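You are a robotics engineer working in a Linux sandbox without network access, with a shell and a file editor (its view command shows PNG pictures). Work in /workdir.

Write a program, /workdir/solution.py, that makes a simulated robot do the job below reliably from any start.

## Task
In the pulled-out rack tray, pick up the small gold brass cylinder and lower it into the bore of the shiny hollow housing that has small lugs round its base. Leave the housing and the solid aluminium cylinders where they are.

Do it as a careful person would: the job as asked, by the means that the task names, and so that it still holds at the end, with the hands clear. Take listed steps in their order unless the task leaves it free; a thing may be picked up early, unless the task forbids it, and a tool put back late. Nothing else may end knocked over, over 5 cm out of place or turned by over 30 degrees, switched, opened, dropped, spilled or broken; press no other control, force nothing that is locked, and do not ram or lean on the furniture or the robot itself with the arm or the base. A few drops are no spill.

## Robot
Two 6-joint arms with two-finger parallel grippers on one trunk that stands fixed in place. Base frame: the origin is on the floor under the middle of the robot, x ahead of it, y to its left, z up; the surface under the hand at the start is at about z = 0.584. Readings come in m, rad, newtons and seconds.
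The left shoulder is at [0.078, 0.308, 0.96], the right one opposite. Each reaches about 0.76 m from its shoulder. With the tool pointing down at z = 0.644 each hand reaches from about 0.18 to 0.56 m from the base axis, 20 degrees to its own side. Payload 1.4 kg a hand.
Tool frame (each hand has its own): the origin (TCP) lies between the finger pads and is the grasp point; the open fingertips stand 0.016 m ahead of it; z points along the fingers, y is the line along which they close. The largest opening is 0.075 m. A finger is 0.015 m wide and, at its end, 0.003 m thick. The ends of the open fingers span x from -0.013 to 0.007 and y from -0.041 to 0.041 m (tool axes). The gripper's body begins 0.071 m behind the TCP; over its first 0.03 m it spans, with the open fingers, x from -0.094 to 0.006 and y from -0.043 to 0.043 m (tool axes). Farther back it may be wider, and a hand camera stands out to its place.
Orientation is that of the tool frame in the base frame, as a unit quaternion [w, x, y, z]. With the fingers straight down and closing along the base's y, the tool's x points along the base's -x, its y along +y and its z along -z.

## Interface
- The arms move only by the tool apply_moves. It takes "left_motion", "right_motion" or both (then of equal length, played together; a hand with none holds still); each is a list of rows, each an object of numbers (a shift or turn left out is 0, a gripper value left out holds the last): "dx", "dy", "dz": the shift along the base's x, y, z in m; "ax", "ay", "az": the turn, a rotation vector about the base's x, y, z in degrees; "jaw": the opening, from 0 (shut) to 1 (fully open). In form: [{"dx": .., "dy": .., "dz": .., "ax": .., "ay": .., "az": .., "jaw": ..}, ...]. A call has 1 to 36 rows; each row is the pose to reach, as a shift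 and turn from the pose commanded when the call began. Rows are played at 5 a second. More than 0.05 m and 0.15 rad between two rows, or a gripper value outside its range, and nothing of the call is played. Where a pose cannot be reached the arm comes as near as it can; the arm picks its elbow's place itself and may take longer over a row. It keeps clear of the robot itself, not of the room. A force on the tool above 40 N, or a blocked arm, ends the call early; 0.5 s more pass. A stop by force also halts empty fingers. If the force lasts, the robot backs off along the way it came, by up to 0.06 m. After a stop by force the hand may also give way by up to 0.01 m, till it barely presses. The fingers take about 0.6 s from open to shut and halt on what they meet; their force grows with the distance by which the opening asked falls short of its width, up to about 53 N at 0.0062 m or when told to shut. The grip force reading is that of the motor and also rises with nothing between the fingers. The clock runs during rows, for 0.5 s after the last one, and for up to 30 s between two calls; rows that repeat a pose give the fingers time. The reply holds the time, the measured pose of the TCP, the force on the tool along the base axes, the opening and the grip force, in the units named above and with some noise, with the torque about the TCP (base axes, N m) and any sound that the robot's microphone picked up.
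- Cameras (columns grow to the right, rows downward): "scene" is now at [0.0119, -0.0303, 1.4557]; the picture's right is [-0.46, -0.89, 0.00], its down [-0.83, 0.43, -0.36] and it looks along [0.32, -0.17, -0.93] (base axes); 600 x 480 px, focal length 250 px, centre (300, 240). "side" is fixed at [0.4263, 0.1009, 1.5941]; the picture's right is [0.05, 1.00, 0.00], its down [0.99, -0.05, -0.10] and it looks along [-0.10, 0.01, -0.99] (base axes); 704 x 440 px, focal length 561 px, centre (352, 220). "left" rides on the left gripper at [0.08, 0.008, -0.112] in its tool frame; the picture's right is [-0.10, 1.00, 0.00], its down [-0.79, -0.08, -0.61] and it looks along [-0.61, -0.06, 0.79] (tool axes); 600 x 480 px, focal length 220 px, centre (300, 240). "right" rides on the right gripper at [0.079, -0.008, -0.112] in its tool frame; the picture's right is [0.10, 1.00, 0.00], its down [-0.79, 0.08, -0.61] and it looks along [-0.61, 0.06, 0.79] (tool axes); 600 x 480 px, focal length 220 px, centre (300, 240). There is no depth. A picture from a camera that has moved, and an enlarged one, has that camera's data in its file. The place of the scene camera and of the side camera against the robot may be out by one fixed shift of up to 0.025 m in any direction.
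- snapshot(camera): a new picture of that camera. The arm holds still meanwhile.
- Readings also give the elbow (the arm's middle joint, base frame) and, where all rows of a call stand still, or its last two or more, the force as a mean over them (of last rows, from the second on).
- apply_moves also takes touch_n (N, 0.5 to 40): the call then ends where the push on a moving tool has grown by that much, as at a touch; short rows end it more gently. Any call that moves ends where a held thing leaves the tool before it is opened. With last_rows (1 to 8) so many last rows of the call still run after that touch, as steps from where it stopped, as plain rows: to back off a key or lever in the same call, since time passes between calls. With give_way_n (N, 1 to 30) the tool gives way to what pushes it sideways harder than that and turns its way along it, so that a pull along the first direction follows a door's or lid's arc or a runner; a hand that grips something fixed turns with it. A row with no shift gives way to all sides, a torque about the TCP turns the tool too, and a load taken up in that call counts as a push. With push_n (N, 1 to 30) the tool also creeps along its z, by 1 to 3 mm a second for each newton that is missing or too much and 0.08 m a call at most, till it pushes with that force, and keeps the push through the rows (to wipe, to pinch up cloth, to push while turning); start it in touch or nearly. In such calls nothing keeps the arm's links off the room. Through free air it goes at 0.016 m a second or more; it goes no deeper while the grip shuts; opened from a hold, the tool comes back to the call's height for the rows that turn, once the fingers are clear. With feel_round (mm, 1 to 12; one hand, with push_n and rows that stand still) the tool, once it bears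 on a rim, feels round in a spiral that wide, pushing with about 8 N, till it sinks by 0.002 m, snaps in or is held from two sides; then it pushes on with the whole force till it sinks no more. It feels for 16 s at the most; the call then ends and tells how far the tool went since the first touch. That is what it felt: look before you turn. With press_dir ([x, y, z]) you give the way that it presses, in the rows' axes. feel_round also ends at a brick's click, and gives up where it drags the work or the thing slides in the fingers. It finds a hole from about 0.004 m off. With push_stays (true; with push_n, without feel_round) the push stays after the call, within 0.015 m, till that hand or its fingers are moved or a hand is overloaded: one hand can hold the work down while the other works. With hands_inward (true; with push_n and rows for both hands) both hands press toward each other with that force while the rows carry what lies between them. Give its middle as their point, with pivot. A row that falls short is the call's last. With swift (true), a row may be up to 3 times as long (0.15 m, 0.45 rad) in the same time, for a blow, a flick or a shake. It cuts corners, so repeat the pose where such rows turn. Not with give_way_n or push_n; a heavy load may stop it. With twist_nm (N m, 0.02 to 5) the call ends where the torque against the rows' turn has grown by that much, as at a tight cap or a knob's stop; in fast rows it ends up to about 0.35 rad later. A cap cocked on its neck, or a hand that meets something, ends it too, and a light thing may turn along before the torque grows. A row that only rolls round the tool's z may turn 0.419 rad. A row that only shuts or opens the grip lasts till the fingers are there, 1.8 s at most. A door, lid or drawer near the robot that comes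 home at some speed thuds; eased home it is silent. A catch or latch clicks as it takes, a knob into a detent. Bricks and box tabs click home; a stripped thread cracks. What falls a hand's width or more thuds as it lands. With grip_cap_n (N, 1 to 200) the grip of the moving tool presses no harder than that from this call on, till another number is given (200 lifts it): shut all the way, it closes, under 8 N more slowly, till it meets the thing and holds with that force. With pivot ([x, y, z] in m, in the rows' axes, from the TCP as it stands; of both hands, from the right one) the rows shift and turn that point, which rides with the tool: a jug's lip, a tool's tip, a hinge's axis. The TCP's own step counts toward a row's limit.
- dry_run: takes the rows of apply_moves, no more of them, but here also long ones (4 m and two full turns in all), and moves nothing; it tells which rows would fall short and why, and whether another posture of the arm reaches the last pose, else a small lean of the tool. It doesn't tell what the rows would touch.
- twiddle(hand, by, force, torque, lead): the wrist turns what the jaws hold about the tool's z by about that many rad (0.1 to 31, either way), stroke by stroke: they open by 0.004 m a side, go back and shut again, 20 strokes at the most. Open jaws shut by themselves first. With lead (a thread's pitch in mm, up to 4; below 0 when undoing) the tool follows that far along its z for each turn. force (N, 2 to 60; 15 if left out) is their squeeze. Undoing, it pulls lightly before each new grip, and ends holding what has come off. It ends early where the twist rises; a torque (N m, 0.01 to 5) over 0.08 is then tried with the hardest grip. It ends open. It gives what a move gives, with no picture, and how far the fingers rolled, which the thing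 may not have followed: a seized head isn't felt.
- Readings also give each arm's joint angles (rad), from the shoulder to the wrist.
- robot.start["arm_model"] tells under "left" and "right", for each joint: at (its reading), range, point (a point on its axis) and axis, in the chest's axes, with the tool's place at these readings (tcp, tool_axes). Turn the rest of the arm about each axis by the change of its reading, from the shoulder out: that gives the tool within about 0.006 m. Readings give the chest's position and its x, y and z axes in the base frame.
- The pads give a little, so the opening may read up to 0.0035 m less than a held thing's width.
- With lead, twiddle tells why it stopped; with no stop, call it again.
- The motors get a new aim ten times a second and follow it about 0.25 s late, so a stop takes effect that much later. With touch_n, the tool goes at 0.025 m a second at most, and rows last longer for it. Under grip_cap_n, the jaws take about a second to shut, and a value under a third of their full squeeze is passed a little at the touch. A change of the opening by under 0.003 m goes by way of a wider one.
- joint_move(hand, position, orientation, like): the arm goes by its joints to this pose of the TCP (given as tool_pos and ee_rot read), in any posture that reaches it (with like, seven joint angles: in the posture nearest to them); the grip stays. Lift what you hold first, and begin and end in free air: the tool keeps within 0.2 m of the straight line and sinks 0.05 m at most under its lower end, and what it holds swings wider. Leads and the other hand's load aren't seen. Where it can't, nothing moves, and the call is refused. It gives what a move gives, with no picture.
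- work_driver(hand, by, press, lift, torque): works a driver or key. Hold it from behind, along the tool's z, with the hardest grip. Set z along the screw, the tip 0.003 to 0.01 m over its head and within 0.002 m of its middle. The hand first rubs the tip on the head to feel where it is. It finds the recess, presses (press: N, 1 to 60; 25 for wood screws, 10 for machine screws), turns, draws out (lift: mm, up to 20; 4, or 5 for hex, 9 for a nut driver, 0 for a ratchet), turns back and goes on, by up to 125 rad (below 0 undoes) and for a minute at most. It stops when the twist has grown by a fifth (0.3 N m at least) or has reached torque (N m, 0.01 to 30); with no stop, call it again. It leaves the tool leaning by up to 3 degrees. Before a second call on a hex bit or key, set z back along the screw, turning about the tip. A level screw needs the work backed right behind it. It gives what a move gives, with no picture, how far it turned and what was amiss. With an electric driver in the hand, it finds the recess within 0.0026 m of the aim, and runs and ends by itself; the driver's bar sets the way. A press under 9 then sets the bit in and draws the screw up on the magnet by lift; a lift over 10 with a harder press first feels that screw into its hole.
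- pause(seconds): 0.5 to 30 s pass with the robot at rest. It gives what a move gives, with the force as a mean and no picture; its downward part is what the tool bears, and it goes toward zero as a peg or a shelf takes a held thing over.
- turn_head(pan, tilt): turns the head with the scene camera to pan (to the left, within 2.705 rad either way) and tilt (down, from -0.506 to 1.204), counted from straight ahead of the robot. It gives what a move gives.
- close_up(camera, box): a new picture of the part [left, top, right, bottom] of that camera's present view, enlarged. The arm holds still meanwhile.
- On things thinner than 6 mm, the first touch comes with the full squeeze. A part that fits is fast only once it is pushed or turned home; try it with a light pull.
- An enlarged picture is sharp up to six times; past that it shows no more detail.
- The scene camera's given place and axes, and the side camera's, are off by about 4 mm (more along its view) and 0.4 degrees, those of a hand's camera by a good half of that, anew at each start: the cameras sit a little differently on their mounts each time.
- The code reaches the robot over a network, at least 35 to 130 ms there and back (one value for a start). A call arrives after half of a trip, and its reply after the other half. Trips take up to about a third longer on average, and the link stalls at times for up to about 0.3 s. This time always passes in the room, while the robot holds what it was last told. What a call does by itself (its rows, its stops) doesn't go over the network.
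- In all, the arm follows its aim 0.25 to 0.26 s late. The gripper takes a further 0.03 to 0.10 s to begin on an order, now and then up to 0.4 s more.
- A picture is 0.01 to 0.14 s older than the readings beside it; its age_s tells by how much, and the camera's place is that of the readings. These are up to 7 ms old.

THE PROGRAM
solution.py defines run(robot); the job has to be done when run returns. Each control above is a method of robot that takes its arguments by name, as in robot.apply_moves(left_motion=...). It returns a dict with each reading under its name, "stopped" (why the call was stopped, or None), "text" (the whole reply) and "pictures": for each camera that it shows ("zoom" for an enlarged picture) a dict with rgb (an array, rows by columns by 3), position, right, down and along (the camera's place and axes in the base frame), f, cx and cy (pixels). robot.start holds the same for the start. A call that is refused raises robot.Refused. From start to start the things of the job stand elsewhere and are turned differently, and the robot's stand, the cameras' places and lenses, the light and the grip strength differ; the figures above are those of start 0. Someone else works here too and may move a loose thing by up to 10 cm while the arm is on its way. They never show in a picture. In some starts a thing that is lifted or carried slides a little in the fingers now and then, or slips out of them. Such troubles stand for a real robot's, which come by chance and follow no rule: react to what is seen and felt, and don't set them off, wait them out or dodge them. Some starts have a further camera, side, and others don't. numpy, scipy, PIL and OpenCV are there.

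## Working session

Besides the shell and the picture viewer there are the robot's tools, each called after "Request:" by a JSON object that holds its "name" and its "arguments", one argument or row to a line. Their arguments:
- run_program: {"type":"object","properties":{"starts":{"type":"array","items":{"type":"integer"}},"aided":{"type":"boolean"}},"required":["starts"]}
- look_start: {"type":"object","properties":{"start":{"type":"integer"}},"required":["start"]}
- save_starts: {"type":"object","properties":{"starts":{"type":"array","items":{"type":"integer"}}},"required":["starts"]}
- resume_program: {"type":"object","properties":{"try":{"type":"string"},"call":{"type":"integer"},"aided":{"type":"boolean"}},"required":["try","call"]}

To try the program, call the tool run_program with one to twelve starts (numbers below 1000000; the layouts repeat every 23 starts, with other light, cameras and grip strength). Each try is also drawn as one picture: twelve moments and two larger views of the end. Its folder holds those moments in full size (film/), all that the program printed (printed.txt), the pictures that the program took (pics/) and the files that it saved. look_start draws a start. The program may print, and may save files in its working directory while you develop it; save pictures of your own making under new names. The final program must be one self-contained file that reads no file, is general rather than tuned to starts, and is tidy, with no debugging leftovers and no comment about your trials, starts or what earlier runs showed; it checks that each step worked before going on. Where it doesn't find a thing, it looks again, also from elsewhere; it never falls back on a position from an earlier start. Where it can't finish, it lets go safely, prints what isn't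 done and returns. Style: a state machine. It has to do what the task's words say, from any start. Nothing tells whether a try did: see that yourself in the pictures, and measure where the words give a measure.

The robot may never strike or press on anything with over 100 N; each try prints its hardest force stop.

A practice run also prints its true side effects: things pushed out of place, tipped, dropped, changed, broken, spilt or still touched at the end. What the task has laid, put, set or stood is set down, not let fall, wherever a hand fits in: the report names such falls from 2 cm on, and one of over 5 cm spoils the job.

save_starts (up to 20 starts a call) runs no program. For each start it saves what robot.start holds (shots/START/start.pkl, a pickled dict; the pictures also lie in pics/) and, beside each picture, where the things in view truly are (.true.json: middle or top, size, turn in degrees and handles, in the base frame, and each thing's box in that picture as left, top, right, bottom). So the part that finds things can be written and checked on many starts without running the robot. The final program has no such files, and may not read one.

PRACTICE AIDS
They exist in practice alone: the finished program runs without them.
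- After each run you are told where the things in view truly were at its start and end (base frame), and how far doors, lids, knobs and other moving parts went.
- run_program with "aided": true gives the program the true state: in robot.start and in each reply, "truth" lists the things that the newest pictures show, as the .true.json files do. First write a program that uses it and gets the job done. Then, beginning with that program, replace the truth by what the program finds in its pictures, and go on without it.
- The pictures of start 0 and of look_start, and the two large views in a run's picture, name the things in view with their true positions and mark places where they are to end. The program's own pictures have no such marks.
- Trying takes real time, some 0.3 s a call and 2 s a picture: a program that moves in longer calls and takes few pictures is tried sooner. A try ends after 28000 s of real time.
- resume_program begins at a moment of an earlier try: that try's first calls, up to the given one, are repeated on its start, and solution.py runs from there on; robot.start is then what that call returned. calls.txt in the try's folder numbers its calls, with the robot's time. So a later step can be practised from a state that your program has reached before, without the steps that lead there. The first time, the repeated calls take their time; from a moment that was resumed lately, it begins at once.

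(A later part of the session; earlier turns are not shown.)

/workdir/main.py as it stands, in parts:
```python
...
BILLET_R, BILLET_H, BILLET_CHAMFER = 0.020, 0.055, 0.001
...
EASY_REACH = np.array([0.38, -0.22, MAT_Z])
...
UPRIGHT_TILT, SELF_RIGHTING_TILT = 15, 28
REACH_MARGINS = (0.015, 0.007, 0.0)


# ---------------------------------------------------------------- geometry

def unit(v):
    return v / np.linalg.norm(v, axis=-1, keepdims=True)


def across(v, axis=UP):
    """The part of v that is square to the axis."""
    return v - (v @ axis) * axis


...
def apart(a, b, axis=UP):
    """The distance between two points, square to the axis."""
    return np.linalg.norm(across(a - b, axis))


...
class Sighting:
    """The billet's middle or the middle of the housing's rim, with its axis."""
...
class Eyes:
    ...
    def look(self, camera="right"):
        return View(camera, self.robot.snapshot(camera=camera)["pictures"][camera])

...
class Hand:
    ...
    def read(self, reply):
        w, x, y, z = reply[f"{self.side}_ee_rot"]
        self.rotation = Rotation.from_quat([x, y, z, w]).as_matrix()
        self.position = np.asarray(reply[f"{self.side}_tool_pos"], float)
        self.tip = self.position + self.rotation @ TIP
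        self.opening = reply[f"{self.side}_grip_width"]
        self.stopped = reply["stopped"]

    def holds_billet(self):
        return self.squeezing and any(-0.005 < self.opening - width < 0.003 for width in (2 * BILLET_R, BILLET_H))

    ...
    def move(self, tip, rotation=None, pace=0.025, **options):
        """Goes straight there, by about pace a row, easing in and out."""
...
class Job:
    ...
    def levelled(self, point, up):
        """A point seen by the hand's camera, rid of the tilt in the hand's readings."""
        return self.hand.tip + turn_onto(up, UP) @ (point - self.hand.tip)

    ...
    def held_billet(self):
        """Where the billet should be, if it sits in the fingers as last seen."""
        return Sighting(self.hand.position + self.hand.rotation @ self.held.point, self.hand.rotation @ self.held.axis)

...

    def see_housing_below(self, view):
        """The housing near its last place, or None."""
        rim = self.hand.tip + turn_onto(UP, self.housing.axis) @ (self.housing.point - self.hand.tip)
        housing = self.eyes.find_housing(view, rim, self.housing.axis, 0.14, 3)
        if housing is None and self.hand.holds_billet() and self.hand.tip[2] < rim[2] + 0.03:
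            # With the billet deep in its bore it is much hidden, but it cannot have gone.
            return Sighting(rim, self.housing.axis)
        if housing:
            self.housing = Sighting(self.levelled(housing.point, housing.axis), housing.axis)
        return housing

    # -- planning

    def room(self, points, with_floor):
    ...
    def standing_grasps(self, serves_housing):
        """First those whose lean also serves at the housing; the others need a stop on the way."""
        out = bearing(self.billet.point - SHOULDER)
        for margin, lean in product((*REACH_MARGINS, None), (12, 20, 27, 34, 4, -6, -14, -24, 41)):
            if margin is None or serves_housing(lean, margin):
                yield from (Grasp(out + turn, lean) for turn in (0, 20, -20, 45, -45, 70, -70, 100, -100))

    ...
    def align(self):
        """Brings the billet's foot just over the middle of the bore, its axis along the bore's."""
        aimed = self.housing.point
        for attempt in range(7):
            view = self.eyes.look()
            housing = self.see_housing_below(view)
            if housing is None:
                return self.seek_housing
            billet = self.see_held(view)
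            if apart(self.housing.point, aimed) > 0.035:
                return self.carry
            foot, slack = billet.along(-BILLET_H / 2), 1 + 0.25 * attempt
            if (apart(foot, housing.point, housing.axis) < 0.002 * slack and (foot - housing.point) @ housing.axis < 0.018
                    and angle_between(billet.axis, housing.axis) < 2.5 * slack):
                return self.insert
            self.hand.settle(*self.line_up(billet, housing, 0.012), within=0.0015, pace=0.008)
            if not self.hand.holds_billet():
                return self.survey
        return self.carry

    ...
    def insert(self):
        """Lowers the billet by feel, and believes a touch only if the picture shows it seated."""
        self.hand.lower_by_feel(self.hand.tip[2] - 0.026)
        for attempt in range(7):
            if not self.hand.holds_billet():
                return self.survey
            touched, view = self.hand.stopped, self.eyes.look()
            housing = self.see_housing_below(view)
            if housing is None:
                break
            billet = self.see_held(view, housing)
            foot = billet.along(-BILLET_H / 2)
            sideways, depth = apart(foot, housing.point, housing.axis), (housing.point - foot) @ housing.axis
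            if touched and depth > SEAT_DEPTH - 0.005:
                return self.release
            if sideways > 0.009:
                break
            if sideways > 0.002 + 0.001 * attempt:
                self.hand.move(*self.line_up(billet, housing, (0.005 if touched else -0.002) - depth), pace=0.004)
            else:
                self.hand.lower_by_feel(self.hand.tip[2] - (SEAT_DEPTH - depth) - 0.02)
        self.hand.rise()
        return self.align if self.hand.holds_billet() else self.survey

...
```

```bash
cd /workdir && cat runs/015_start1/printed.txt; cut -c1-220 runs/015_start1/log.txt | head -220
```

```text
make_room survey plan approach grip lift carry align seek_housing carry align seek_housing carry align seek_housing carry align seek_housing carry align seek_housing carry align insert release verify withdraw

Done: the brass cylinder stands in the housing's bore.
make_room (call 0) 
survey (call 2) 
  #3 t5.7 d[0.0, 0.0, 0.0] a[0.0, 0.0, 0.0]  -> [314.0, -311.2, 926.7] w0.0749 F[0.2, 0.6, -0.6] 
    truth [([0.427, -0.151, 0.611], 0, -98.0), ([0.232, -0.109, 0.612], 0, 75.0)]
    find_housing right p[224.3, -127.4, 626.9] ax[-1.5, 1.5, 57.3] sup 0.74
    find_billet right p[421.3, -153.1, 608.1] ax[-1.9, 1.8, 57.2] sup 0.99
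plan (call 6) 
  #113 t17.6 d[0.0, 0.0, 0.0] a[0.0, 0.0, 0.0]  -> [314.0, -311.1, 926.8] w0.064 F[0.0, -0.5, -0.5] 
  #115 t21.5 d[109.2, 162.3, -215.4] a[-14.2, 21.6, 65.3]  -> [425.3, -148.5, 714.4] w0.064 F[-5.5, -4.0, 2.0] 
approach (call 115) Grasp(heading=67.12194675046376, lean=-24, by_ends=False)
    truth [([0.427, -0.151, 0.611], 0, -98.0), ([0.232, -0.109, 0.612], 0, 75.0)]
    find_billet right p[428.4, -139.1, 610.3] ax[-0.4, -0.3, 57.3] sup 1.00
  #118 t23.7 d[4.2, 13.3, -47.1] a[-0.8, 0.1, 0.6]  -> [429.9, -134.1, 668.0] w0.064 F[-6.0, -3.7, 2.7] 
    truth [([0.427, -0.151, 0.611], 0, -98.0), ([0.232, -0.109, 0.612], 0, 75.0)]
    find_billet right p[429.0, -138.7, 610.2] ax[0.2, -0.8, 57.3] sup 1.00
  #121 t25.8 d[1.2, -0.9, -28.8] a[0.2, 0.5, -0.5]  -> [431.3, -134.1, 638.1] w0.064 F[-5.9, -4.3, 3.4] 
    truth [([0.427, -0.151, 0.611], 0, -98.0), ([0.232, -0.109, 0.612], 0, 75.0)]
    find_billet right p[429.1, -139.5, 610.3] ax[0.5, -0.8, 57.3] sup 1.00
grip (call 123) 
  #124 t28.2 d[0.0, 0.0, 0.0] a[0.0, 0.0, 0.0]  -> [428.9, -137.3, 633.3] w0.0394 F[-2.6, -1.9, 0.8] 
lift (call 124) 
  #125 t30.0 d[16.4, 7.1, 31.9] a[1.3, -3.1, -0.0]  -> [441.5, -127.3, 641.7] w0.0394 F[5.0, 3.1, -9.4] 
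  #126 t32.0 d[-13.2, -10.5, 78.0] a[-3.2, 2.8, 0.4]  -> [431.4, -133.8, 715.7] w0.0394 F[6.6, 4.4, -8.8] 
  #127 t33.0 d[-2.6, -3.7, 5.3] a[-1.2, 0.3, 0.3]  -> [427.4, -138.3, 721.0] w0.0394 F[-2.9, -2.0, -7.2] 
    truth [([0.422, -0.149, 0.698], 1, -100.0), ([0.232, -0.109, 0.612], 0, 75.0)]
    follow_billet right p[424.2, -138.7, 697.5] ax[0.5, -0.5, 57.3] sup 0.91
    foot-rim [199.6, -11.1, 30.0] angle 0.7 held [-8.6, 2.7, 21.9] [43.1, -0.5, -90.2]
carry (call 129) 
  #132 t36.6 d[-208.5, 15.0, -12.3] a[1.8, 1.1, -20.8]  -> [228.2, -123.7, 720.6] w0.0394 F[3.0, 1.8, -7.8] 
align (call 132) 
    truth [([0.225, -0.134, 0.697], 1, -120.0), ([0.232, -0.109, 0.612], 0, 75.0)]
    find_housing right None
seek_housing (call 133) 
    truth [([0.225, -0.134, 0.697], 1, -120.0), ([0.232, -0.109, 0.612], 0, 75.0)]
    find_housing scene None
  #136 t41.0 d[177.3, -48.5, 104.6] a[12.0, -22.4, -37.2]  -> [396.2, -179.4, 822.9] w0.0394 F[-2.8, -1.4, -8.3] 
  #137 t42.0 d[1.9, 9.4, -6.4] a[0.5, -3.0, -0.5]  -> [400.2, -171.0, 820.8] w0.0394 F[4.6, 1.4, -6.4] 
    truth [([0.407, -0.174, 0.795], 24, -157.0), ([0.232, -0.109, 0.612], 0, 75.0)]
    find_housing right None
  #142 t47.1 d[-38.7, -28.7, -9.0] a[-7.2, 19.3, 15.4]  -> [370.1, -192.4, 814.4] w0.0394 F[-4.7, -1.3, -5.7] 
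  #143 t48.1 d[-7.2, -6.4, 0.6] a[-1.1, 3.4, 0.8]  -> [363.8, -197.8, 815.1] w0.0394 F[-3.0, -0.5, -4.5] 
    truth [([0.362, -0.2, 0.789], 4, -142.0), ([0.232, -0.109, 0.612], 0, 75.0)]
    find_housing right p[227.6, -116.7, 634.3] ax[-0.8, -1.0, 57.3] sup 0.75
carry (call 145) 
  #148 t53.3 d[-138.7, 88.1, -98.5] a[-2.7, 4.1, 22.2]  -> [226.1, -105.2, 717.5] w0.0394 F[0.5, -0.3, -4.2] 
  #149 t54.3 d[4.9, -8.4, 3.7] a[-0.2, -0.1, -0.6]  -> [226.3, -114.4, 715.7] w0.0394 F[1.2, 1.3, -7.9] 
align (call 149) 
    truth [([0.222, -0.125, 0.69], 1, -120.0), ([0.232, -0.109, 0.612], 0, 75.0)]
    find_housing right None
seek_housing (call 151) 
    truth [([0.222, -0.125, 0.69], 1, -120.0), ([0.232, -0.109, 0.612], 0, 75.0)]
    find_housing scene None
  #153 t57.6 d[0.0, 0.0, 5.7] a[0.0, 0.0, 0.0]  -> [227.0, -114.5, 719.0] w0.0394 F[2.1, 2.7, -8.3] 
  #155 t60.7 d[178.6, -58.1, 105.8] a[12.7, -22.2, -36.9]  -> [396.8, -183.2, 826.1] w0.0394 F[-4.4, -1.5, -7.3] 
  #156 t61.7 d[1.3, 13.4, -9.6] a[1.1, -3.4, -0.6]  -> [399.2, -171.1, 819.2] w0.0394 F[6.8, 1.6, -6.3] 
    truth [([0.405, -0.174, 0.793], 23, -157.0), ([0.232, -0.109, 0.612], 0, 75.0)]
    find_housing right None
  #161 t66.7 d[-37.7, -28.6, -7.4] a[-7.0, 18.7, 15.2]  -> [370.3, -192.7, 815.4] w0.0394 F[-5.0, -1.5, -4.3] 
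  #162 t67.7 d[-7.4, -6.0, -0.4] a[-1.5, 3.5, 0.9]  -> [365.1, -197.7, 813.6] w0.0394 F[-6.0, -2.1, -4.6] 
    truth [([0.364, -0.201, 0.788], 5, -143.0), ([0.232, -0.109, 0.612], 0, 75.0)]
    find_housing right p[227.1, -116.5, 634.7] ax[-0.9, -1.0, 57.3] sup 0.75
carry (call 164) 
  #167 t72.7 d[-140.6, 88.2, -97.1] a[-2.7, 4.2, 22.5]  -> [224.5, -104.2, 717.9] w0.0394 F[1.0, 0.1, -4.2] 
  #168 t73.7 d[6.0, -9.2, 3.3] a[-0.5, 0.3, -0.7]  -> [229.0, -111.8, 717.8] w0.0394 F[-0.6, 1.8, -4.8] 
align (call 168) 
    truth [([0.226, -0.121, 0.692], 1, -120.0), ([0.232, -0.109, 0.612], 0, 75.0)]
    find_housing right None
seek_housing (call 169) 
    truth [([0.226, -0.121, 0.692], 1, -120.0), ([0.232, -0.109, 0.612], 0, 75.0)]
    find_housing scene None
  #172 t78.1 d[176.5, -60.9, 106.8] a[12.5, -21.9, -36.8]  -> [397.0, -186.5, 820.9] w0.0394 F[-0.2, -0.4, -7.0] 
  #173 t79.1 d[1.1, 16.9, -4.3] a[1.1, -4.2, -0.9]  -> [397.1, -171.0, 819.4] w0.0394 F[5.3, 2.4, -6.0] 
    truth [([0.403, -0.174, 0.793], 23, -157.0), ([0.232, -0.109, 0.612], 0, 75.0)]
    find_housing right p[236.0, -120.4, 628.7] ax[-2.0, 0.3, 57.3] sup 0.75
carry (call 175) 
  #178 t83.8 d[-164.8, 56.1, -106.2] a[-12.2, 21.6, 35.9]  -> [241.5, -105.6, 719.4] w0.0396 F[-0.5, -0.8, -2.8] 
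  #179 t84.7 d[-2.3, -12.0, 1.4] a[-2.5, 2.8, 0.4]  -> [240.3, -113.5, 717.8] w0.0396 F[-2.2, -2.0, -4.0] 
align (call 179) 
    truth [([0.236, -0.124, 0.688], 2, -122.0), ([0.232, -0.109, 0.612], 0, 75.0)]
    find_housing right p[231.6, -98.0, 637.0] ax[-0.6, -2.0, 57.3] sup 0.63
    follow_billet right p[236.6, -113.2, 684.1] ax[0.6, -0.1, 57.3] sup 0.76
    foot-rim [4.9, -14.5, 20.0] angle 2.2 held [-10.9, 2.7, 32.0] [38.2, -0.6, -92.4]
  #183 t87.7 d[-6.5, 13.0, -7.6] a[2.0, -1.2, -0.0]  -> [234.2, -102.6, 711.5] w0.0396 F[-1.5, -2.5, -4.7] 
  #184 t88.7 d[-0.2, 1.7, -1.5] a[0.7, -0.5, -0.5]  -> [234.8, -100.9, 709.3] w0.0396 F[0.6, -0.2, -4.8] 
    truth [([0.232, -0.112, 0.679], 0, -122.0), ([0.232, -0.109, 0.612], 0, 75.0)]
    find_housing right None
seek_housing (call 185) 
    truth [([0.232, -0.112, 0.679], 0, -122.0), ([0.232, -0.109, 0.612], 0, 75.0)]
    find_housing scene None
  #188 t91.8 d[0.0, 0.0, 12.4] a[0.0, 0.0, 0.0]  -> [232.6, -102.7, 714.7] w0.0396 F[1.9, 1.1, -9.4] 
  #190 t94.9 d[172.7, -70.4, 109.3] a[10.3, -20.1, -35.6]  -> [394.5, -181.3, 824.9] w0.0396 F[-0.8, -0.3, -7.8] 
  #191 t95.9 d[3.7, 11.4, -8.2] a[0.6, -3.0, -0.1]  -> [399.9, -171.2, 819.8] w0.0396 F[4.2, 1.3, -6.1] 
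    truth [([0.406, -0.174, 0.789], 20, -157.0), ([0.232, -0.109, 0.612], 0, 75.0)]
    find_housing right None
  #196 t100.5 d[-38.4, -28.5, -8.0] a[-7.1, 18.8, 15.0]  -> [370.6, -193.1, 815.2] w0.0396 F[-3.6, -2.3, -5.7] 
  #197 t101.5 d[-7.7, -5.6, -0.2] a[-1.6, 3.5, 0.7]  -> [363.6, -197.5, 814.3] w0.0396 F[-4.0, -0.6, -4.6] 
    truth [([0.36, -0.202, 0.781], 1, -144.0), ([0.232, -0.109, 0.612], 0, 75.0)]
    find_housing right p[227.2, -116.5, 634.4] ax[-0.8, -0.9, 57.3] sup 0.75
carry (call 199) 
  #202 t106.6 d[-138.9, 88.0, -93.0] a[-2.6, 4.3, 22.8]  -> [224.1, -104.1, 723.5] w0.0396 F[-0.1, -0.5, -3.9] 
  #203 t107.5 d[6.5, -9.3, 2.5] a[-0.3, 0.1, -1.0]  -> [229.7, -112.4, 723.0] w0.0396 F[-0.3, 1.0, -5.5] 
align (call 203) 
    truth [([0.224, -0.125, 0.69], 5, -121.0), ([0.232, -0.109, 0.612], 0, 75.0)]
    find_housing right None
seek_housing (call 204) 
    truth [([0.224, -0.125, 0.69], 5, -121.0), ([0.232, -0.109, 0.612], 0, 75.0)]
    find_housing scene None
  #207 t111.9 d[175.7, -60.3, 101.6] a[12.6, -21.9, -36.8]  -> [396.6, -185.4, 819.1] w0.0396 F[0.7, 1.4, -8.5] 
  #208 t112.9 d[1.5, 15.7, -2.5] a[1.1, -4.1, -0.6]  -> [399.3, -171.3, 819.2] w0.0396 F[5.6, 1.0, -6.2] 
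    truth [([0.406, -0.174, 0.785], 18, -158.0), ([0.232, -0.109, 0.612], 0, 75.0)]
    find_housing right None
  #213 t117.9 d[-37.8, -28.4, -7.4] a[-7.1, 18.8, 15.0]  -> [371.1, -192.2, 815.8] w0.0396 F[0.2, -1.2, -5.7] 
  #214 t118.8 d[-8.2, -6.6, -0.9] a[-1.3, 3.3, 1.0]  -> [363.4, -197.6, 813.9] w0.0396 F[-5.6, -1.1, -5.4] 
    truth [([0.36, -0.202, 0.781], 0, -143.0), ([0.232, -0.109, 0.612], 0, 75.0)]
    find_housing right p[227.3, -116.5, 634.1] ax[-0.7, -0.8, 57.3] sup 0.75
carry (call 216) 
  #219 t123.8 d[-138.6, 88.1, -92.6] a[-2.8, 4.4, 22.3]  -> [226.1, -105.0, 722.1] w0.0396 F[0.3, -1.5, -3.7] 
  #220 t124.8 d[4.6, -8.4, 3.9] a[-0.6, 0.2, -0.4]  -> [227.5, -112.5, 722.3] w0.0396 F[0.8, 1.2, -6.3] 
align (call 220) 
    truth [([0.222, -0.124, 0.689], 5, -121.0), ([0.232, -0.109, 0.612], 0, 75.0)]
    find_housing right p[233.4, -94.0, 629.3] ax[0.7, -2.2, 57.3] sup 0.54
    follow_billet right p[222.6, -114.1, 685.1] ax[2.5, 2.6, 57.2] sup 0.81
    foot-rim [-12.3, -20.2, 28.9] angle 5.2 held [-11.2, 2.4, 35.8] [35.0, 0.2, -93.7]
  #224 t127.6 d[10.7, 15.4, -15.4] a[5.0, -1.9, -0.1]  -> [238.6, -99.6, 712.9] w0.0396 F[-0.4, -0.3, -5.4] 
  #225 t128.6 d[-0.9, 1.9, -7.2] a[1.1, -0.0, -0.1]  -> [239.2, -96.6, 706.5] w0.0396 F[-0.1, 0.8, -3.5] 
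    truth [([0.235, -0.107, 0.673], 1, -121.0), ([0.232, -0.109, 0.612], 0, 75.0)]
    find_housing right p[233.2, -96.8, 636.8] ax[-1.0, -1.8, 57.3] sup 0.69
    follow_billet right p[235.6, -94.9, 669.1] ax[0.4, -2.3, 57.3] sup 0.81
    foot-rim [2.3, 3.2, 4.6] angle 1.5 held [-11.1, 2.5, 35.9] [34.8, 0.5, -93.7]
  #229 t131.3 d[-2.4, -3.3, 7.1] a[-0.0, 0.0, -0.0]  -> [233.1, -103.6, 706.1] w0.0396 F[3.0, 1.7, -8.7] 
  #230 t132.5 d[4.0, 4.0, 8.1] a[0.9, -0.8, -0.0]  -> [237.3, -99.2, 713.7] w0.0396 F[0.1, 0.6, -8.7] 
    truth [([0.232, -0.109, 0.68], 2, -120.0), ([0.232, -0.109, 0.612], 0, 75.0)]
    find_housing right p[233.6, -96.4, 636.6] ax[-1.0, -1.8, 57.3] sup 0.68
    follow_billet right p[233.7, -97.3, 676.4] ax[0.4, -2.5, 57.2] sup 0.79
    foot-rim [0.1, 0.7, 12.2] angle 1.5 held [-11.1, 2.4, 35.8] [34.8, 0.7, -93.7]
insert (call 233) 
  #234 t135.8 d[0.0, 0.0, -26.0] a[0.0, 0.0, 0.0] T -> [238.6, -97.8, 696.4] w0.0396 F[-2.2, -3.1, -1.0] 
    truth [([0.234, -0.107, 0.663], 2, -120.0), ([0.232, -0.109, 0.612], 0, 75.0)]
    find_housing right p[233.3, -97.2, 636.4] ax[-0.9, -1.9, 57.3] sup 0.68
    follow_billet right p[235.2, -95.8, 659.0] ax[0.2, -2.8, 57.2] sup 0.78
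    foot-rim [1.8, 2.5, -4.9] angle 1.4 held [-11.0, 2.4, 35.9] [34.6, 0.4, -93.8]
  #238 t138.3 d[-1.8, -2.6, -2.2] a[-0.0, 0.0, -0.0]  -> [238.7, -98.1, 693.9] w0.0396 F[-0.4, -0.8, -3.2] 
    truth [([0.234, -0.108, 0.661], 2, -120.0), ([0.232, -0.109, 0.612], 0, 75.0)]
    find_housing right p[233.4, -97.0, 636.4] ax[-0.9, -1.7, 57.3] sup 0.68
    follow_billet right p[235.4, -96.0, 656.7] ax[-0.1, -3.1, 57.2] sup 0.78
    foot-rim [1.9, 2.2, -7.3] angle 1.6 held [-10.9, 2.3, 35.8] [34.7, 0.6, -93.8]
  #242 t143.0 d[0.0, 0.0, -56.7] a[0.0, 0.0, 0.0] T -> [236.3, -99.9, 656.9] w0.0396 F[1.3, 1.0, -0.9] stopped in row 13 (right hand): the force on the tool changed by as much as was asked; the commanded
    truth [([0.232, -0.111, 0.624], 2, -121.0), ([0.232, -0.109, 0.612], 0, 75.0)]
    find_housing right p[232.5, -97.3, 636.5] ax[-1.3, -2.0, 57.3] sup 0.60
    follow_billet right p[232.8, -98.4, 620.1] ax[0.1, -2.7, 57.2] sup 0.69
    foot-rim [-0.7, -1.2, -43.9] angle 1.6 held [-10.7, 2.3, 35.4] [35.2, 0.4, -93.6]
release (call 245) 
  #246 t146.2 d[0.0, 0.0, 0.0] a[0.0, 0.0, 0.0]  -> [235.4, -99.8, 657.2] w0.0453 F[-0.6, 1.6, -1.6] 
  #247 t148.2 d[0.0, 0.0, 30.0] a[0.0, 0.0, 0.0]  -> [234.1, -100.6, 682.7] w0.0453 F[1.1, 1.8, -2.0] 
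  #248 t149.7 d[0.0, 0.0, 0.0] a[0.0, 0.0, 0.0]  -> [233.8, -102.1, 683.2] w0.0751 F[2.2, 1.6, -2.4] 
  #249 t151.1 d[0.0, 0.0, 38.6] a[0.0, 0.0, 0.0]  -> [233.4, -101.8, 721.6] w0.0751 F[1.0, 1.1, -1.7] 
verify (call 249) 
    truth [([0.231, -0.111, 0.624], 0, -121.0), ([0.232, -0.109, 0.612], 0, 75.0)]
    find_housing right p[233.7, -95.7, 636.9] ax[-1.2, -1.9, 57.3] sup 0.70
    follow_billet right p[233.4, -96.1, 619.7] ax[-0.9, -2.8, 57.2] sup 0.77
withdraw (call 252) 
  #254 t155.7 d[164.6, -68.5, 194.4] a[7.2, -18.1, -37.8]  -> [397.8, -169.6, 915.9] w0.0751 F[-2.8, -0.8, -1.9] 
Done: the brass cylinder stands in the housing's bore.
```

```bash
cd /workdir && ls runs/015_start1/pics/*.png | tr '\n' ' '; python3 mont.py v/m.png 3 0.9 runs/015_start1/pics/139_right.png runs/015_start1/pics/140_scene.png runs/015_start1/pics/144_right.png runs/015_start1/pics/152_right.png runs/015_start1/pics/159_right.png runs/015_start1/pics/133_right.png; cat data.py mont.py t4.py | head -80
```

```text
runs/015_start1/pics/000_left.png runs/015_start1/pics/000_right.png runs/015_start1/pics/000_scene.png runs/015_start1/pics/000_side.png runs/015_start1/pics/005_right.png runs/015_start1/pics/006_zoom.png runs/015_start1/pics/007_zoom.png runs/015_start1/pics/120_right.png runs/015_start1/pics/121_zoom.png runs/015_start1/pics/123_right.png runs/015_start1/pics/124_zoom.png runs/015_start1/pics/126_right.png runs/015_start1/pics/127_zoom.png runs/015_start1/pics/133_right.png runs/015_start1/pics/134_zoom.png runs/015_start1/pics/139_right.png runs/015_start1/pics/140_scene.png runs/015_start1/pics/144_right.png runs/015_start1/pics/146_zoom.png runs/015_start1/pics/147_zoom.png runs/015_start1/pics/152_right.png runs/015_start1/pics/153_zoom.png runs/015_start1/pics/159_right.png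 runs/015_start1/pics/160_zoom.png runs/015_start1/pics/161_scene.png runs/015_start1/pics/167_right.png runs/015_start1/pics/168_zoom.png runs/015_start1/pics/169_zoom.png runs/015_start1/pics/174_right.png runs/015_start1/pics/175_zoom.png runs/015_start1/pics/181_right.png runs/015_start1/pics/182_scene.png runs/015_start1/pics/186_right.png runs/015_start1/pics/187_zoom.png runs/015_start1/pics/193_right.png runs/015_start1/pics/194_zoom.png runs/015_start1/pics/196_zoom.png runs/015_start1/pics/199_right.png runs/015_start1/pics/200_scene.png runs/015_start1/pics/201_zoom.png runs/015_start1/pics/207_right.png runs/015_start1/pics/208_zoom.png runs/015_start1/pics/209_zoom.png runs/015_start1/pics/214_right.png runs/015_start1/pics/215_zoom.png runs/015_start1/pics/221_right.png runs/015_start1/pics/222_scene.png runs/015_start1/pics/226_right.png runs/015_start1/pics/227_zoom.png runs/015_start1/pics/229_zoom.png runs/015_start1/pics/233_right.png runs/015_start1/pics/234_zoom.png runs/015_start1/pics/240_right.png runs/015_start1/pics/241_zoom.png runs/015_start1/pics/242_zoom.png runs/015_start1/pics/246_right.png runs/015_start1/pics/247_zoom.png runs/015_start1/pics/248_zoom.png runs/015_start1/pics/251_right.png runs/015_start1/pics/252_zoom.png runs/015_start1/pics/253_zoom.png runs/015_start1/pics/256_right.png runs/015_start1/pics/257_zoom.png runs/015_start1/pics/258_zoom.png runs/015_start1/pics/260_right.png runs/015_start1/pics/261_zoom.png runs/015_start1/pics/262_zoom.png runs/015_start1/pics/264_right.png runs/015_start1/pics/266_zoom.png runs/015_start1/pics/267_zoom.png runs/015_start1/pics/273_right.png runs/015_start1/pics/274_zoom.png runs/015_start1/pics/275_zoom.png import glob, json, os, pickle, numpy as np
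from PIL import Image
def load(png):
    d=json.load(open(png[:-4]+'.json'))
    p={k:(np.array(v) if isinstance(v,list) else v) for k,v in d.items()}
    p['rgb']=np.array(Image.open(png).convert('RGB')); p['name']=png
    return p
import sys
from PIL import Image, ImageDraw
def mont(files,out,cols=3,scale=1.0):
    ims=[Image.open(f).convert('RGB') for f in files]
    w=max(i.size[0] for i in ims); h=max(i.size[1] for i in ims)
    rows=(len(ims)+cols-1)//cols
    S=Image.new('RGB',(w*cols,h*rows))
    for i,(im,f) in enumerate(zip(ims,files)):
        ImageDraw.Draw(im).text((5,5),f[-32:],fill=(255,255,0)); S.paste(im,((i%cols)*w,(i//cols)*h))
    if scale!=1: S=S.resize((int(S.size[0]*scale),int(S.size[1]*scale)),Image.LANCZOS)
    S.save(out)
if __name__=='__main__': mont(sys.argv[4:],sys.argv[1],int(sys.argv[2]),float(sys.argv[3]))
from main import *; from data import *; import sys
def draw(v,rgb,pts,col=(0,255,0),k=1):
    for u in v.project(pts): cv2.circle(rgb,(int(round((u[0]+.5)*k-.5)),int(round((u[1]+.5)*k-.5))),1 if k>1 else 0,col,-1)
    return rgb
if __name__=='__main__':
  out=[]
  for f in sys.argv[1:]:
    p=load(f); v=View('right',p)
    s=ring_candidates(v,np.array([0.37,-0.143,0.634]),unit(np.array([0.08,-0.02,1])),0.02,0.001)[0]
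    h=fit_housing(v,s,3); print(f,h)
    im=cv2.resize(p['rgb'],None,fx=1.5,fy=1.5,interpolation=cv2.INTER_CUBIC)
    out.append(draw(v,im,housing_outline(v,h,np.zeros((480,600),'u1'),True)[0],(255,0,0),1.5))
  cv2.imwrite('v/m.png',np.vstack([np.hstack(out[:2]),np.hstack(out[2:])])[...,::-1])
```

View /workdir/v/m.png

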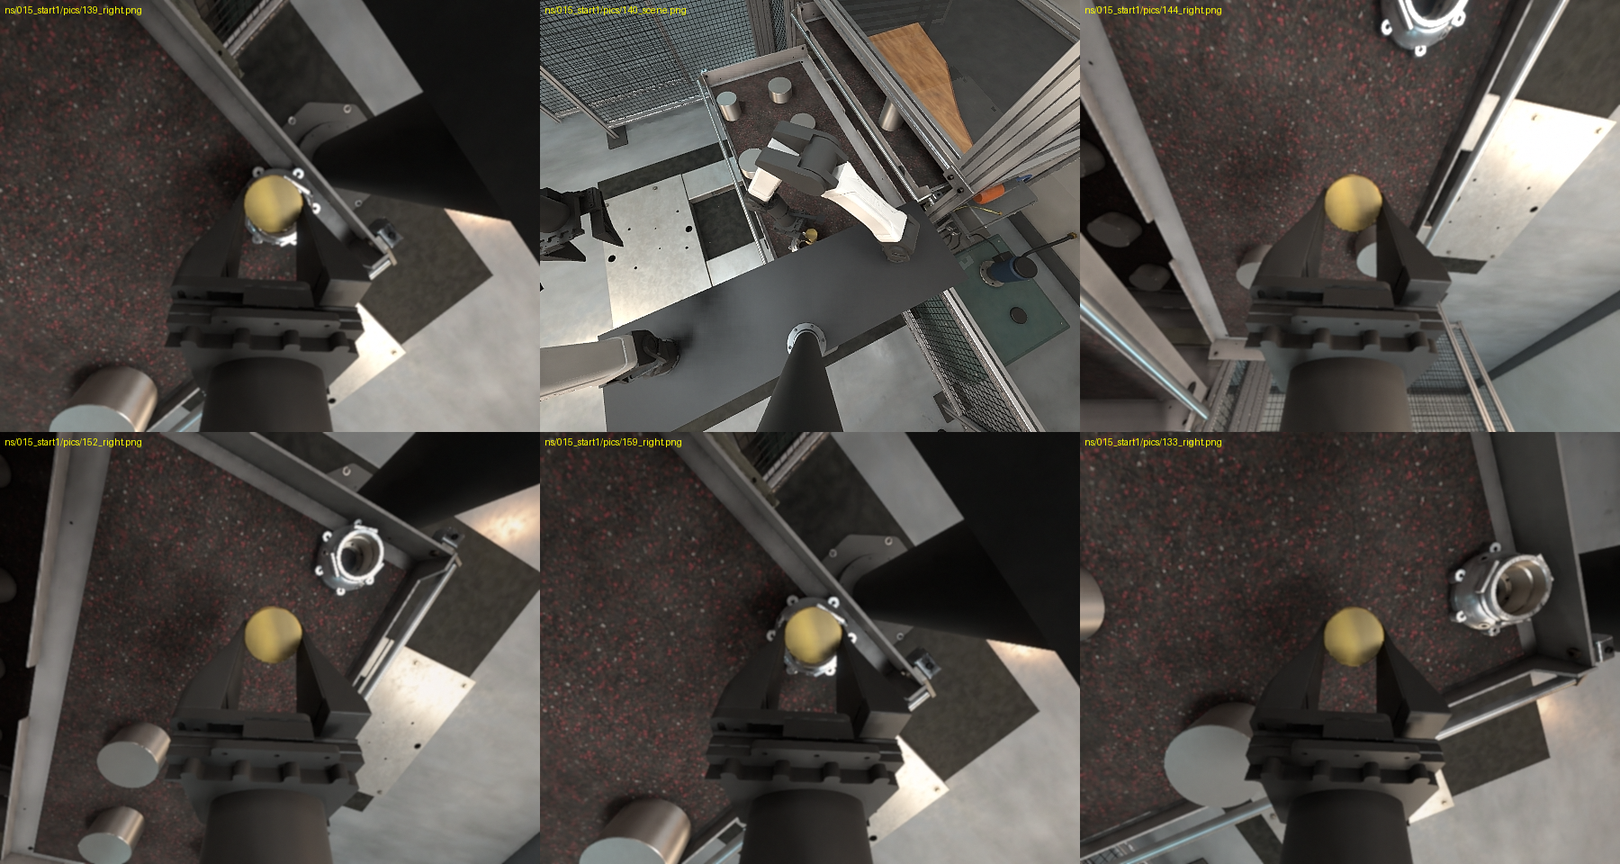

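```bash
cd /workdir && python3 - <<'EOF'
s=open('main.py').read()
def rep(a,b):
    global s
    assert s.count(a)==1,(s.count(a),a)
    s=s.replace(a,b)
rep('''REACH_MARGINS = (0.015, 0.007, 0.0)
''','''REACH_MARGINS = (0.015, 0.007, 0.0)
# Leans for the hand; with the awkward ones the billet hides much of the housing or is held askew.
GOOD_LEANS, AWKWARD_LEANS = (12, 20, 27, 34, 4, -6), (-14, -24, 41)
''')
rep('''        for margin, lean in product((*REACH_MARGINS, None), (12, 20, 27, 34, 4, -6, -14, -24, 41)):
''','''        for margin, lean in chain(product(REACH_MARGINS, GOOD_LEANS), product(REACH_MARGINS, AWKWARD_LEANS),
                                  product([None], GOOD_LEANS + AWKWARD_LEANS)):
''')
rep('''    def see_housing_below(self, view):
        """The housing near its last place, or None."""
''','''    def see_housing_below(self, view, may_be_hidden=False):
        """The housing near its last place, or None. Under the billet it may be hidden, but not gone."""
''')
rep('''        if housing is None and self.hand.holds_billet() and self.hand.tip[2] < rim[2] + 0.03:
            # With the billet deep in its bore it is much hidden, but it cannot have gone.
            return Sighting(rim, self.housing.axis)
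        if housing:
            self.housing = Sighting(self.levelled(housing.point, housing.axis), housing.axis)
        return housing
''','''        if housing:
            self.housing = Sighting(self.levelled(housing.point, housing.axis), housing.axis)
        elif may_be_hidden and apart(self.held_billet().point, rim, self.housing.axis) < BILLET_R:
            return Sighting(rim, self.housing.axis)
        return housing
''')
rep('''        aimed = self.housing.point
        for attempt in range(7):
            view = self.eyes.look()
            housing = self.see_housing_below(view)
            if housing is None:
                return self.seek_housing
''','''        aimed, housing = self.housing.point, None
        for attempt in range(7):
            view = self.eyes.look()
            housing = self.see_housing_below(view, may_be_hidden=housing is not None)
            if housing is None:
                if attempt:
                    return self.seek_housing
                self.hand.move(self.hand.tip + 0.06 * unit(across(EASY_REACH - self.hand.tip)), pace=0.015)
                continue
''')
rep('''            touched, view = self.hand.stopped, self.eyes.look()
            housing = self.see_housing_below(view)
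''','''            touched, view = self.hand.stopped, self.eyes.look()
            housing = self.see_housing_below(view, may_be_hidden=True)
''')
open('main.py','w').write(s)
EOF
cat main.py dev.py > solution.py; python3 -c "import solution"; cut -c1-200 runs/015_start10/log.txt | sed -n 1,60p
```

```text
make_room (call 0) 
survey (call 2) 
  #3 t5.9 d[0.0, 0.0, 0.0] a[0.0, 0.0, 0.0]  -> [380.0, -300.3, 932.6] w0.0749 F[0.6, 0.0, -0.9] 
    truth [([0.478, -0.181, 0.611], 0, -58.0), ([0.292, -0.079, 0.612], 0, 75.0)]
    find_housing right p[276.9, -97.6, 634.6] ax[1.0, 1.7, 57.3] sup 0.75
    find_billet right p[465.8, -193.0, 606.1] ax[1.1, 2.4, 57.2] sup 1.00
plan (call 6) 
  #10 t9.8 d[0.0, 0.0, 0.0] a[0.0, 0.0, 0.0]  -> [380.0, -300.3, 932.6] w0.0638 F[-1.0, 0.4, -0.3] 
  #12 t12.9 d[80.7, 106.0, -221.4] a[1.1, -12.0, 14.3]  -> [460.8, -193.6, 714.5] w0.0638 F[-4.0, -1.4, 2.2] 
approach (call 12) Grasp(heading=14.776080187545352, lean=12, by_ends=False)
    truth [([0.478, -0.181, 0.611], 0, -58.0), ([0.292, -0.079, 0.612], 0, 75.0)]
    find_billet right p[476.5, -186.2, 610.5] ax[0.2, 2.5, 57.2] sup 1.00
  #15 t15.1 d[10.8, 10.6, -46.0] a[-2.5, -0.7, 0.1]  -> [471.6, -182.9, 669.3] w0.0638 F[-3.4, -2.0, 3.0] 
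    truth [([0.478, -0.181, 0.611], 0, -58.0), ([0.292, -0.079, 0.612], 0, 75.0)]
    find_billet right p[476.8, -184.2, 611.2] ax[-0.0, 2.4, 57.2] sup 0.96
  #18 t17.6 d[-0.1, -0.3, -29.5] a[-0.1, -0.0, 0.0]  -> [471.2, -183.6, 638.7] w0.0638 F[-3.7, -1.6, 2.7] 
    truth [([0.478, -0.181, 0.611], 0, -58.0), ([0.292, -0.079, 0.612], 0, 75.0)]
    find_billet right p[477.3, -183.3, 611.0] ax[0.6, 2.5, 57.2] sup 0.94
grip (call 20) 
  #21 t19.6 d[0.0, 0.0, 0.0] a[0.0, 0.0, 0.0]  -> [471.3, -183.6, 638.7] w0.0396 F[1.3, 0.0, 1.8] 
lift (call 21) 
  #22 t21.6 d[18.7, 5.3, 35.1] a[1.0, -3.5, 0.0]  -> [470.4, -185.0, 647.7] w0.0396 F[2.0, 0.9, -8.8] 
  #23 t23.5 d[0.9, 1.5, 73.6] a[0.1, -0.1, 0.0]  -> [487.1, -180.0, 735.7] w0.0 F[-0.7, -0.6, 0.1] stopped in row 6 (right hand): the held thing left the tool; the commanded pose is now the measured 
survey (call 23) 
  #24 t25.3 d[0.0, 0.0, 0.0] a[0.0, 0.0, 0.0]  -> [487.2, -180.3, 735.8] w0.0747 F[-0.4, -0.1, -0.3] 
  #26 t28.0 d[-89.2, 10.0, 180.2] a[-0.8, 14.9, -4.8]  -> [396.7, -172.9, 909.5] w0.0747 F[0.0, 0.0, -1.7] 
    truth [([0.478, -0.184, 0.611], 0, -59.0), ([0.292, -0.079, 0.612], 0, 75.0)]
    find_housing right p[285.7, -95.8, 639.2] ax[0.2, 1.8, 57.3] sup 0.75
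    find_billet right p[474.9, -193.6, 612.8] ax[0.4, 1.9, 57.3] sup 0.97
plan (call 29) 
  #32 t31.9 d[0.0, 0.0, 0.0] a[0.0, 0.0, 0.0]  -> [396.9, -172.8, 910.0] w0.0641 F[-0.2, 0.1, -1.4] 
  #34 t34.6 d[72.9, -22.1, -198.8] a[3.2, -12.3, 4.1]  -> [473.0, -190.5, 718.3] w0.0641 F[-0.1, -0.2, 1.2] 
  #35 t35.6 d[-3.2, -4.4, -7.1] a[-0.4, 0.8, 0.4]  -> [471.6, -194.7, 714.5] w0.0641 F[0.5, -0.3, 1.5] 
approach (call 35) Grasp(heading=14.382687365275043, lean=12, by_ends=False)
    truth [([0.478, -0.184, 0.611], 0, -59.0), ([0.292, -0.079, 0.612], 0, 75.0)]
    find_billet right p[476.3, -190.8, 610.5] ax[0.2, 2.4, 57.2] sup 1.00
  #38 t37.7 d[-0.2, 6.9, -46.3] a[-2.5, 0.0, 0.2]  -> [466.1, -190.4, 667.0] w0.0641 F[-5.5, -2.9, 3.2] 
  #39 t38.7 d[5.3, 2.6, 1.2] a[-0.3, -1.0, -0.3]  -> [473.0, -187.8, 668.5] w0.0641 F[-3.0, -0.5, 1.6] 
    truth [([0.478, -0.184, 0.611], 0, -59.0), ([0.292, -0.079, 0.612], 0, 75.0)]
    find_billet right p[476.4, -187.3, 611.1] ax[0.1, 2.5, 57.2] sup 1.00
  #42 t41.0 d[-1.8, 1.7, -28.7] a[-0.3, 0.1, -0.0]  -> [469.9, -186.0, 640.5] w0.0641 F[-2.5, -1.8, 2.3] 
    truth [([0.478, -0.184, 0.611], 0, -59.0), ([0.292, -0.079, 0.612], 0, 75.0)]
    find_billet right p[476.6, -185.8, 610.8] ax[0.7, 2.6, 57.2] sup 0.99
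grip (call 44) 
  #45 t43.2 d[0.0, 0.0, 0.0] a[0.0, 0.0, 0.0]  -> [471.3, -184.9, 640.9] w0.0398 F[-1.1, -0.7, 2.6] 
lift (call 45) 
  #46 t45.2 d[18.7, 5.2, 35.1] a[1.0, -3.5, -0.0]  -> [470.8, -185.3, 649.6] w0.0398 F[5.7, 1.6, -10.4] 
  #47 t47.0 d[0.5, 0.4, 71.7] a[0.0, -0.0, 0.0]  -> [473.1, -185.5, 717.5] w0.0398 F[3.1, 0.9, -7.9] 
    truth [([0.479, -0.185, 0.687], 0, -60.0), ([0.292, -0.079, 0.612], 0, 75.0)]
    follow_billet right p[478.9, -187.5, 687.8] ax[0.6, 2.7, 57.2] sup 0.86
    foot-rim [193.0, -93.0, 20.3] angle 2.8 held [1.0, -1.9, 30.3] [-22.5, -0.5, -97.4]
carry (call 49) 
  #52 t50.6 d[-199.6, 90.0, -7.1] a[2.0, 1.9, 27.9]  -> [282.9, -99.5, 725.1] w0.0398 F[2.2, 1.6, -8.2] 
align (call 52) 
    truth [([0.286, -0.095, 0.692], 2, -32.0), ([0.292, -0.079, 0.612], 0, 75.0)]
    find_housing right p[294.4, -83.9, 640.3] ax[-1.2, 1.4, 57.3] sup 0.68
    follow_billet right p[288.5, -98.0, 692.0] ax[0.5, 1.3, 57.3] sup 0.89
    foot-rim [-5.7, -15.3, 24.0] angle 1.7 held [1.7, -2.3, 33.4] [-22.5, 0.2, -97.4]
  #56 t53.6 d[4.1, 16.1, -11.1] a[-0.0, -1.7, -0.0]  -> [286.5, -82.2, 719.1] w0.0398 F[-4.1, -4.7, -2.0] 
  #57 t54.6 d[0.3, -1.9, -6.3] a[-0.9, 0.2, -0.0]  -> [284.6, -84.7, 711.5] w0.0398 F[-2.3, -2.5, -3.3] 
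```

Request:
{"name": "run_program", "arguments": {
  "starts": [1,24,33,23,25,26],
  "aided": true
}}

```text
start 1: the program ran to its end; ended at 72 s after 226 calls; force stops 0; side effects: none; picture: runs/016_start1/film.png
truly, at the start (base frame, m): 40 x 55 mm brass billet middle [0.427, -0.151, 0.611], turned -98.0 degrees; machined housing middle [0.232, -0.109, 0.612], turned 75.0 degrees; plywood offcut middle [0.409, -0.618, 0.977], turned -180.0 degrees; 89 x 160 mm aluminium billet middle [0.504, -0.59, 0.841], turned -160.0 degrees
truly, at the end (base frame, m): 40 x 55 mm brass billet middle [0.231, -0.114, 0.623], turned -56.0 degrees; machined housing middle [0.232, -0.109, 0.612], turned 75.0 degrees; 120 x 57 mm aluminium disc middle [0.643, -0.054, 0.612], turned -175.0 degrees; plywood offcut middle [0.409, -0.618, 0.977], turned -180.0 degrees; 89 x 160 mm aluminium billet middle [0.504, -0.59, 0.841], turned -160.0 degrees
truly, parts that move: upper middle rack drawer slides from 0 (shut) to 527 (open) mm: 527 at the start, 527 to 527 on the way, 527 at the end
make_room survey plan approach grip lift carry align insert release verify withdraw

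Done: the brass cylinder stands in the housing's bore.

start 24: the program ran to its end; ended at 65 s after 233 calls; force stops 0; side effects: none; picture: runs/016_start24/film.png
truly, at the start (base frame, m): 40 x 55 mm brass billet middle [0.427, -0.151, 0.611], turned -98.0 degrees; machined housing middle [0.232, -0.109, 0.612], turned 75.0 degrees; plywood offcut middle [0.409, -0.618, 0.977], turned 180.0 degrees; 89 x 160 mm aluminium billet middle [0.504, -0.59, 0.841], turned -160.0 degrees
truly, at the end (base frame, m): 40 x 55 mm brass billet middle [0.23, -0.112, 0.624], turned -48.0 degrees; machined housing middle [0.231, -0.11, 0.612], turned 79.0 degrees; 120 x 57 mm aluminium disc middle [0.643, -0.054, 0.612], turned -175.0 degrees; plywood offcut middle [0.409, -0.618, 0.977], turned 180.0 degrees; 89 x 160 mm aluminium billet middle [0.504, -0.59, 0.841], turned -160.0 degrees
truly, parts that move: upper middle rack drawer slides from 0 (shut) to 527 (open) mm: 527 at the start, 527 to 527 on the way, 527 at the end
make_room survey plan approach grip lift carry align insert release verify withdraw

Done: the brass cylinder stands in the housing's bore.

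start 33: the program ran to its end; ended at 52 s after 65 calls; force stops 0; side effects: none; picture: runs/016_start33/film.png
truly, at the start (base frame, m): 40 x 55 mm brass billet middle [0.478, -0.181, 0.611], turned -58.0 degrees; machined housing middle [0.292, -0.079, 0.612], turned 75.0 degrees; 89 x 160 mm aluminium billet middle [0.554, -0.59, 0.841], turned -160.0 degrees
truly, at the end (base frame, m): 40 x 55 mm brass billet middle [0.29, -0.079, 0.624], turned -31.0 degrees; machined housing middle [0.291, -0.08, 0.612], turned 75.0 degrees; 120 x 57 mm aluminium disc middle [0.67, -0.054, 0.612], turned -175.0 degrees; plywood offcut middle [0.459, -0.618, 0.977], turned 180.0 degrees
truly, parts that move: upper middle rack drawer slides from 0 (shut) to 527 (open) mm: 527 at the start, 527 to 527 on the way, 527 at the end
make_room survey plan approach plan approach grip lift carry align insert release verify withdraw

Done: the brass cylinder stands in the housing's bore.

start 23: the program ran to its end; ended at 65 s after 93 calls; force stops 0; side effects: none; picture: runs/016_start23/film.png
truly, at the start (base frame, m): 40 x 55 mm brass billet middle [0.553, -0.042, 0.611], turned 65.0 degrees; machined housing middle [0.376, -0.139, 0.612], turned 155.0 degrees; 89 x 160 mm aluminium billet middle [0.504, -0.59, 0.841], turned -160.0 degrees; plywood offcut middle [0.409, -0.618, 0.977], turned 180.0 degrees; upper middle rack drawer middle [0.7, -0.256, 0.576], slid to 0.527 (shut 0.0, open 0.527)
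truly, at the end (base frame, m): 40 x 55 mm brass billet middle [0.373, -0.142, 0.623], turned 78.0 degrees; machined housing middle [0.375, -0.14, 0.612], turned 155.0 degrees; plywood offcut middle [0.409, -0.618, 0.977], turned 180.0 degrees
truly, parts that move: upper middle rack drawer slides from 0 (shut) to 527 (open) mm: 527 at the start, 527 to 527 on the way, 527 at the end
make_room survey plan approach plan approach grip lift carry align insert release verify withdraw

Done: the brass cylinder stands in the housing's bore.

start 25: the program ran to its end; ended at 53 s after 57 calls; force stops 0; side effects: none; picture: runs/016_start25/film.png
truly, at the start (base frame, m): 40 x 55 mm brass billet middle [0.435, -0.014, 0.611], turned 61.0 degrees; machined housing middle [0.311, -0.079, 0.612], turned -40.0 degrees; plywood offcut middle [0.409, -0.618, 0.977], turned 180.0 degrees; 89 x 160 mm aluminium billet middle [0.504, -0.59, 0.841], turned -160.0 degrees; 120 x 57 mm aluminium disc middle [0.585, -0.054, 0.612], turned -175.0 degrees
truly, at the end (base frame, m): 40 x 55 mm brass billet middle [0.311, -0.081, 0.624], turned 66.0 degrees; machined housing middle [0.311, -0.079, 0.612], turned -40.0 degrees; 120 x 57 mm aluminium disc middle [0.585, -0.054, 0.612], turned -175.0 degrees; plywood offcut middle [0.409, -0.618, 0.977], turned 180.0 degrees
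truly, parts that move: upper middle rack drawer slides from 0 (shut) to 527 (open) mm: 527 at the start, 527 to 527 on the way, 527 at the end
make_room survey plan approach grip lift carry align insert release verify withdraw

Done: the brass cylinder stands in the housing's bore.

start 26: the program ran to its end; ended at 52 s after 57 calls; force stops 0; side effects: none; picture: runs/016_start26/film.png
truly, at the start (base frame, m): 40 x 55 mm brass billet middle [0.479, -0.009, 0.611], turned 152.0 degrees; machined housing middle [0.287, -0.122, 0.612], turned 42.0 degrees; plywood offcut middle [0.459, -0.618, 0.977], turned 180.0 degrees; 89 x 160 mm aluminium billet middle [0.554, -0.59, 0.841], turned -160.0 degrees
truly, at the end (base frame, m): 40 x 55 mm brass billet middle [0.286, -0.124, 0.624], turned 153.0 degrees; machined housing middle [0.287, -0.122, 0.612], turned 42.0 degrees; 120 x 57 mm aluminium disc middle [0.597, -0.054, 0.612], turned -175.0 degrees; plywood offcut middle [0.459, -0.618, 0.977], turned 180.0 degrees; 89 x 160 mm aluminium billet middle [0.554, -0.59, 0.841], turned -160.0 degrees
truly, parts that move: upper middle rack drawer slides from 0 (shut) to 527 (open) mm: 527 at the start, 527 to 527 on the way, 527 at the end
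make_room survey plan approach grip lift carry align insert release verify withdraw

Done: the brass cylinder stands in the housing's bore.
```

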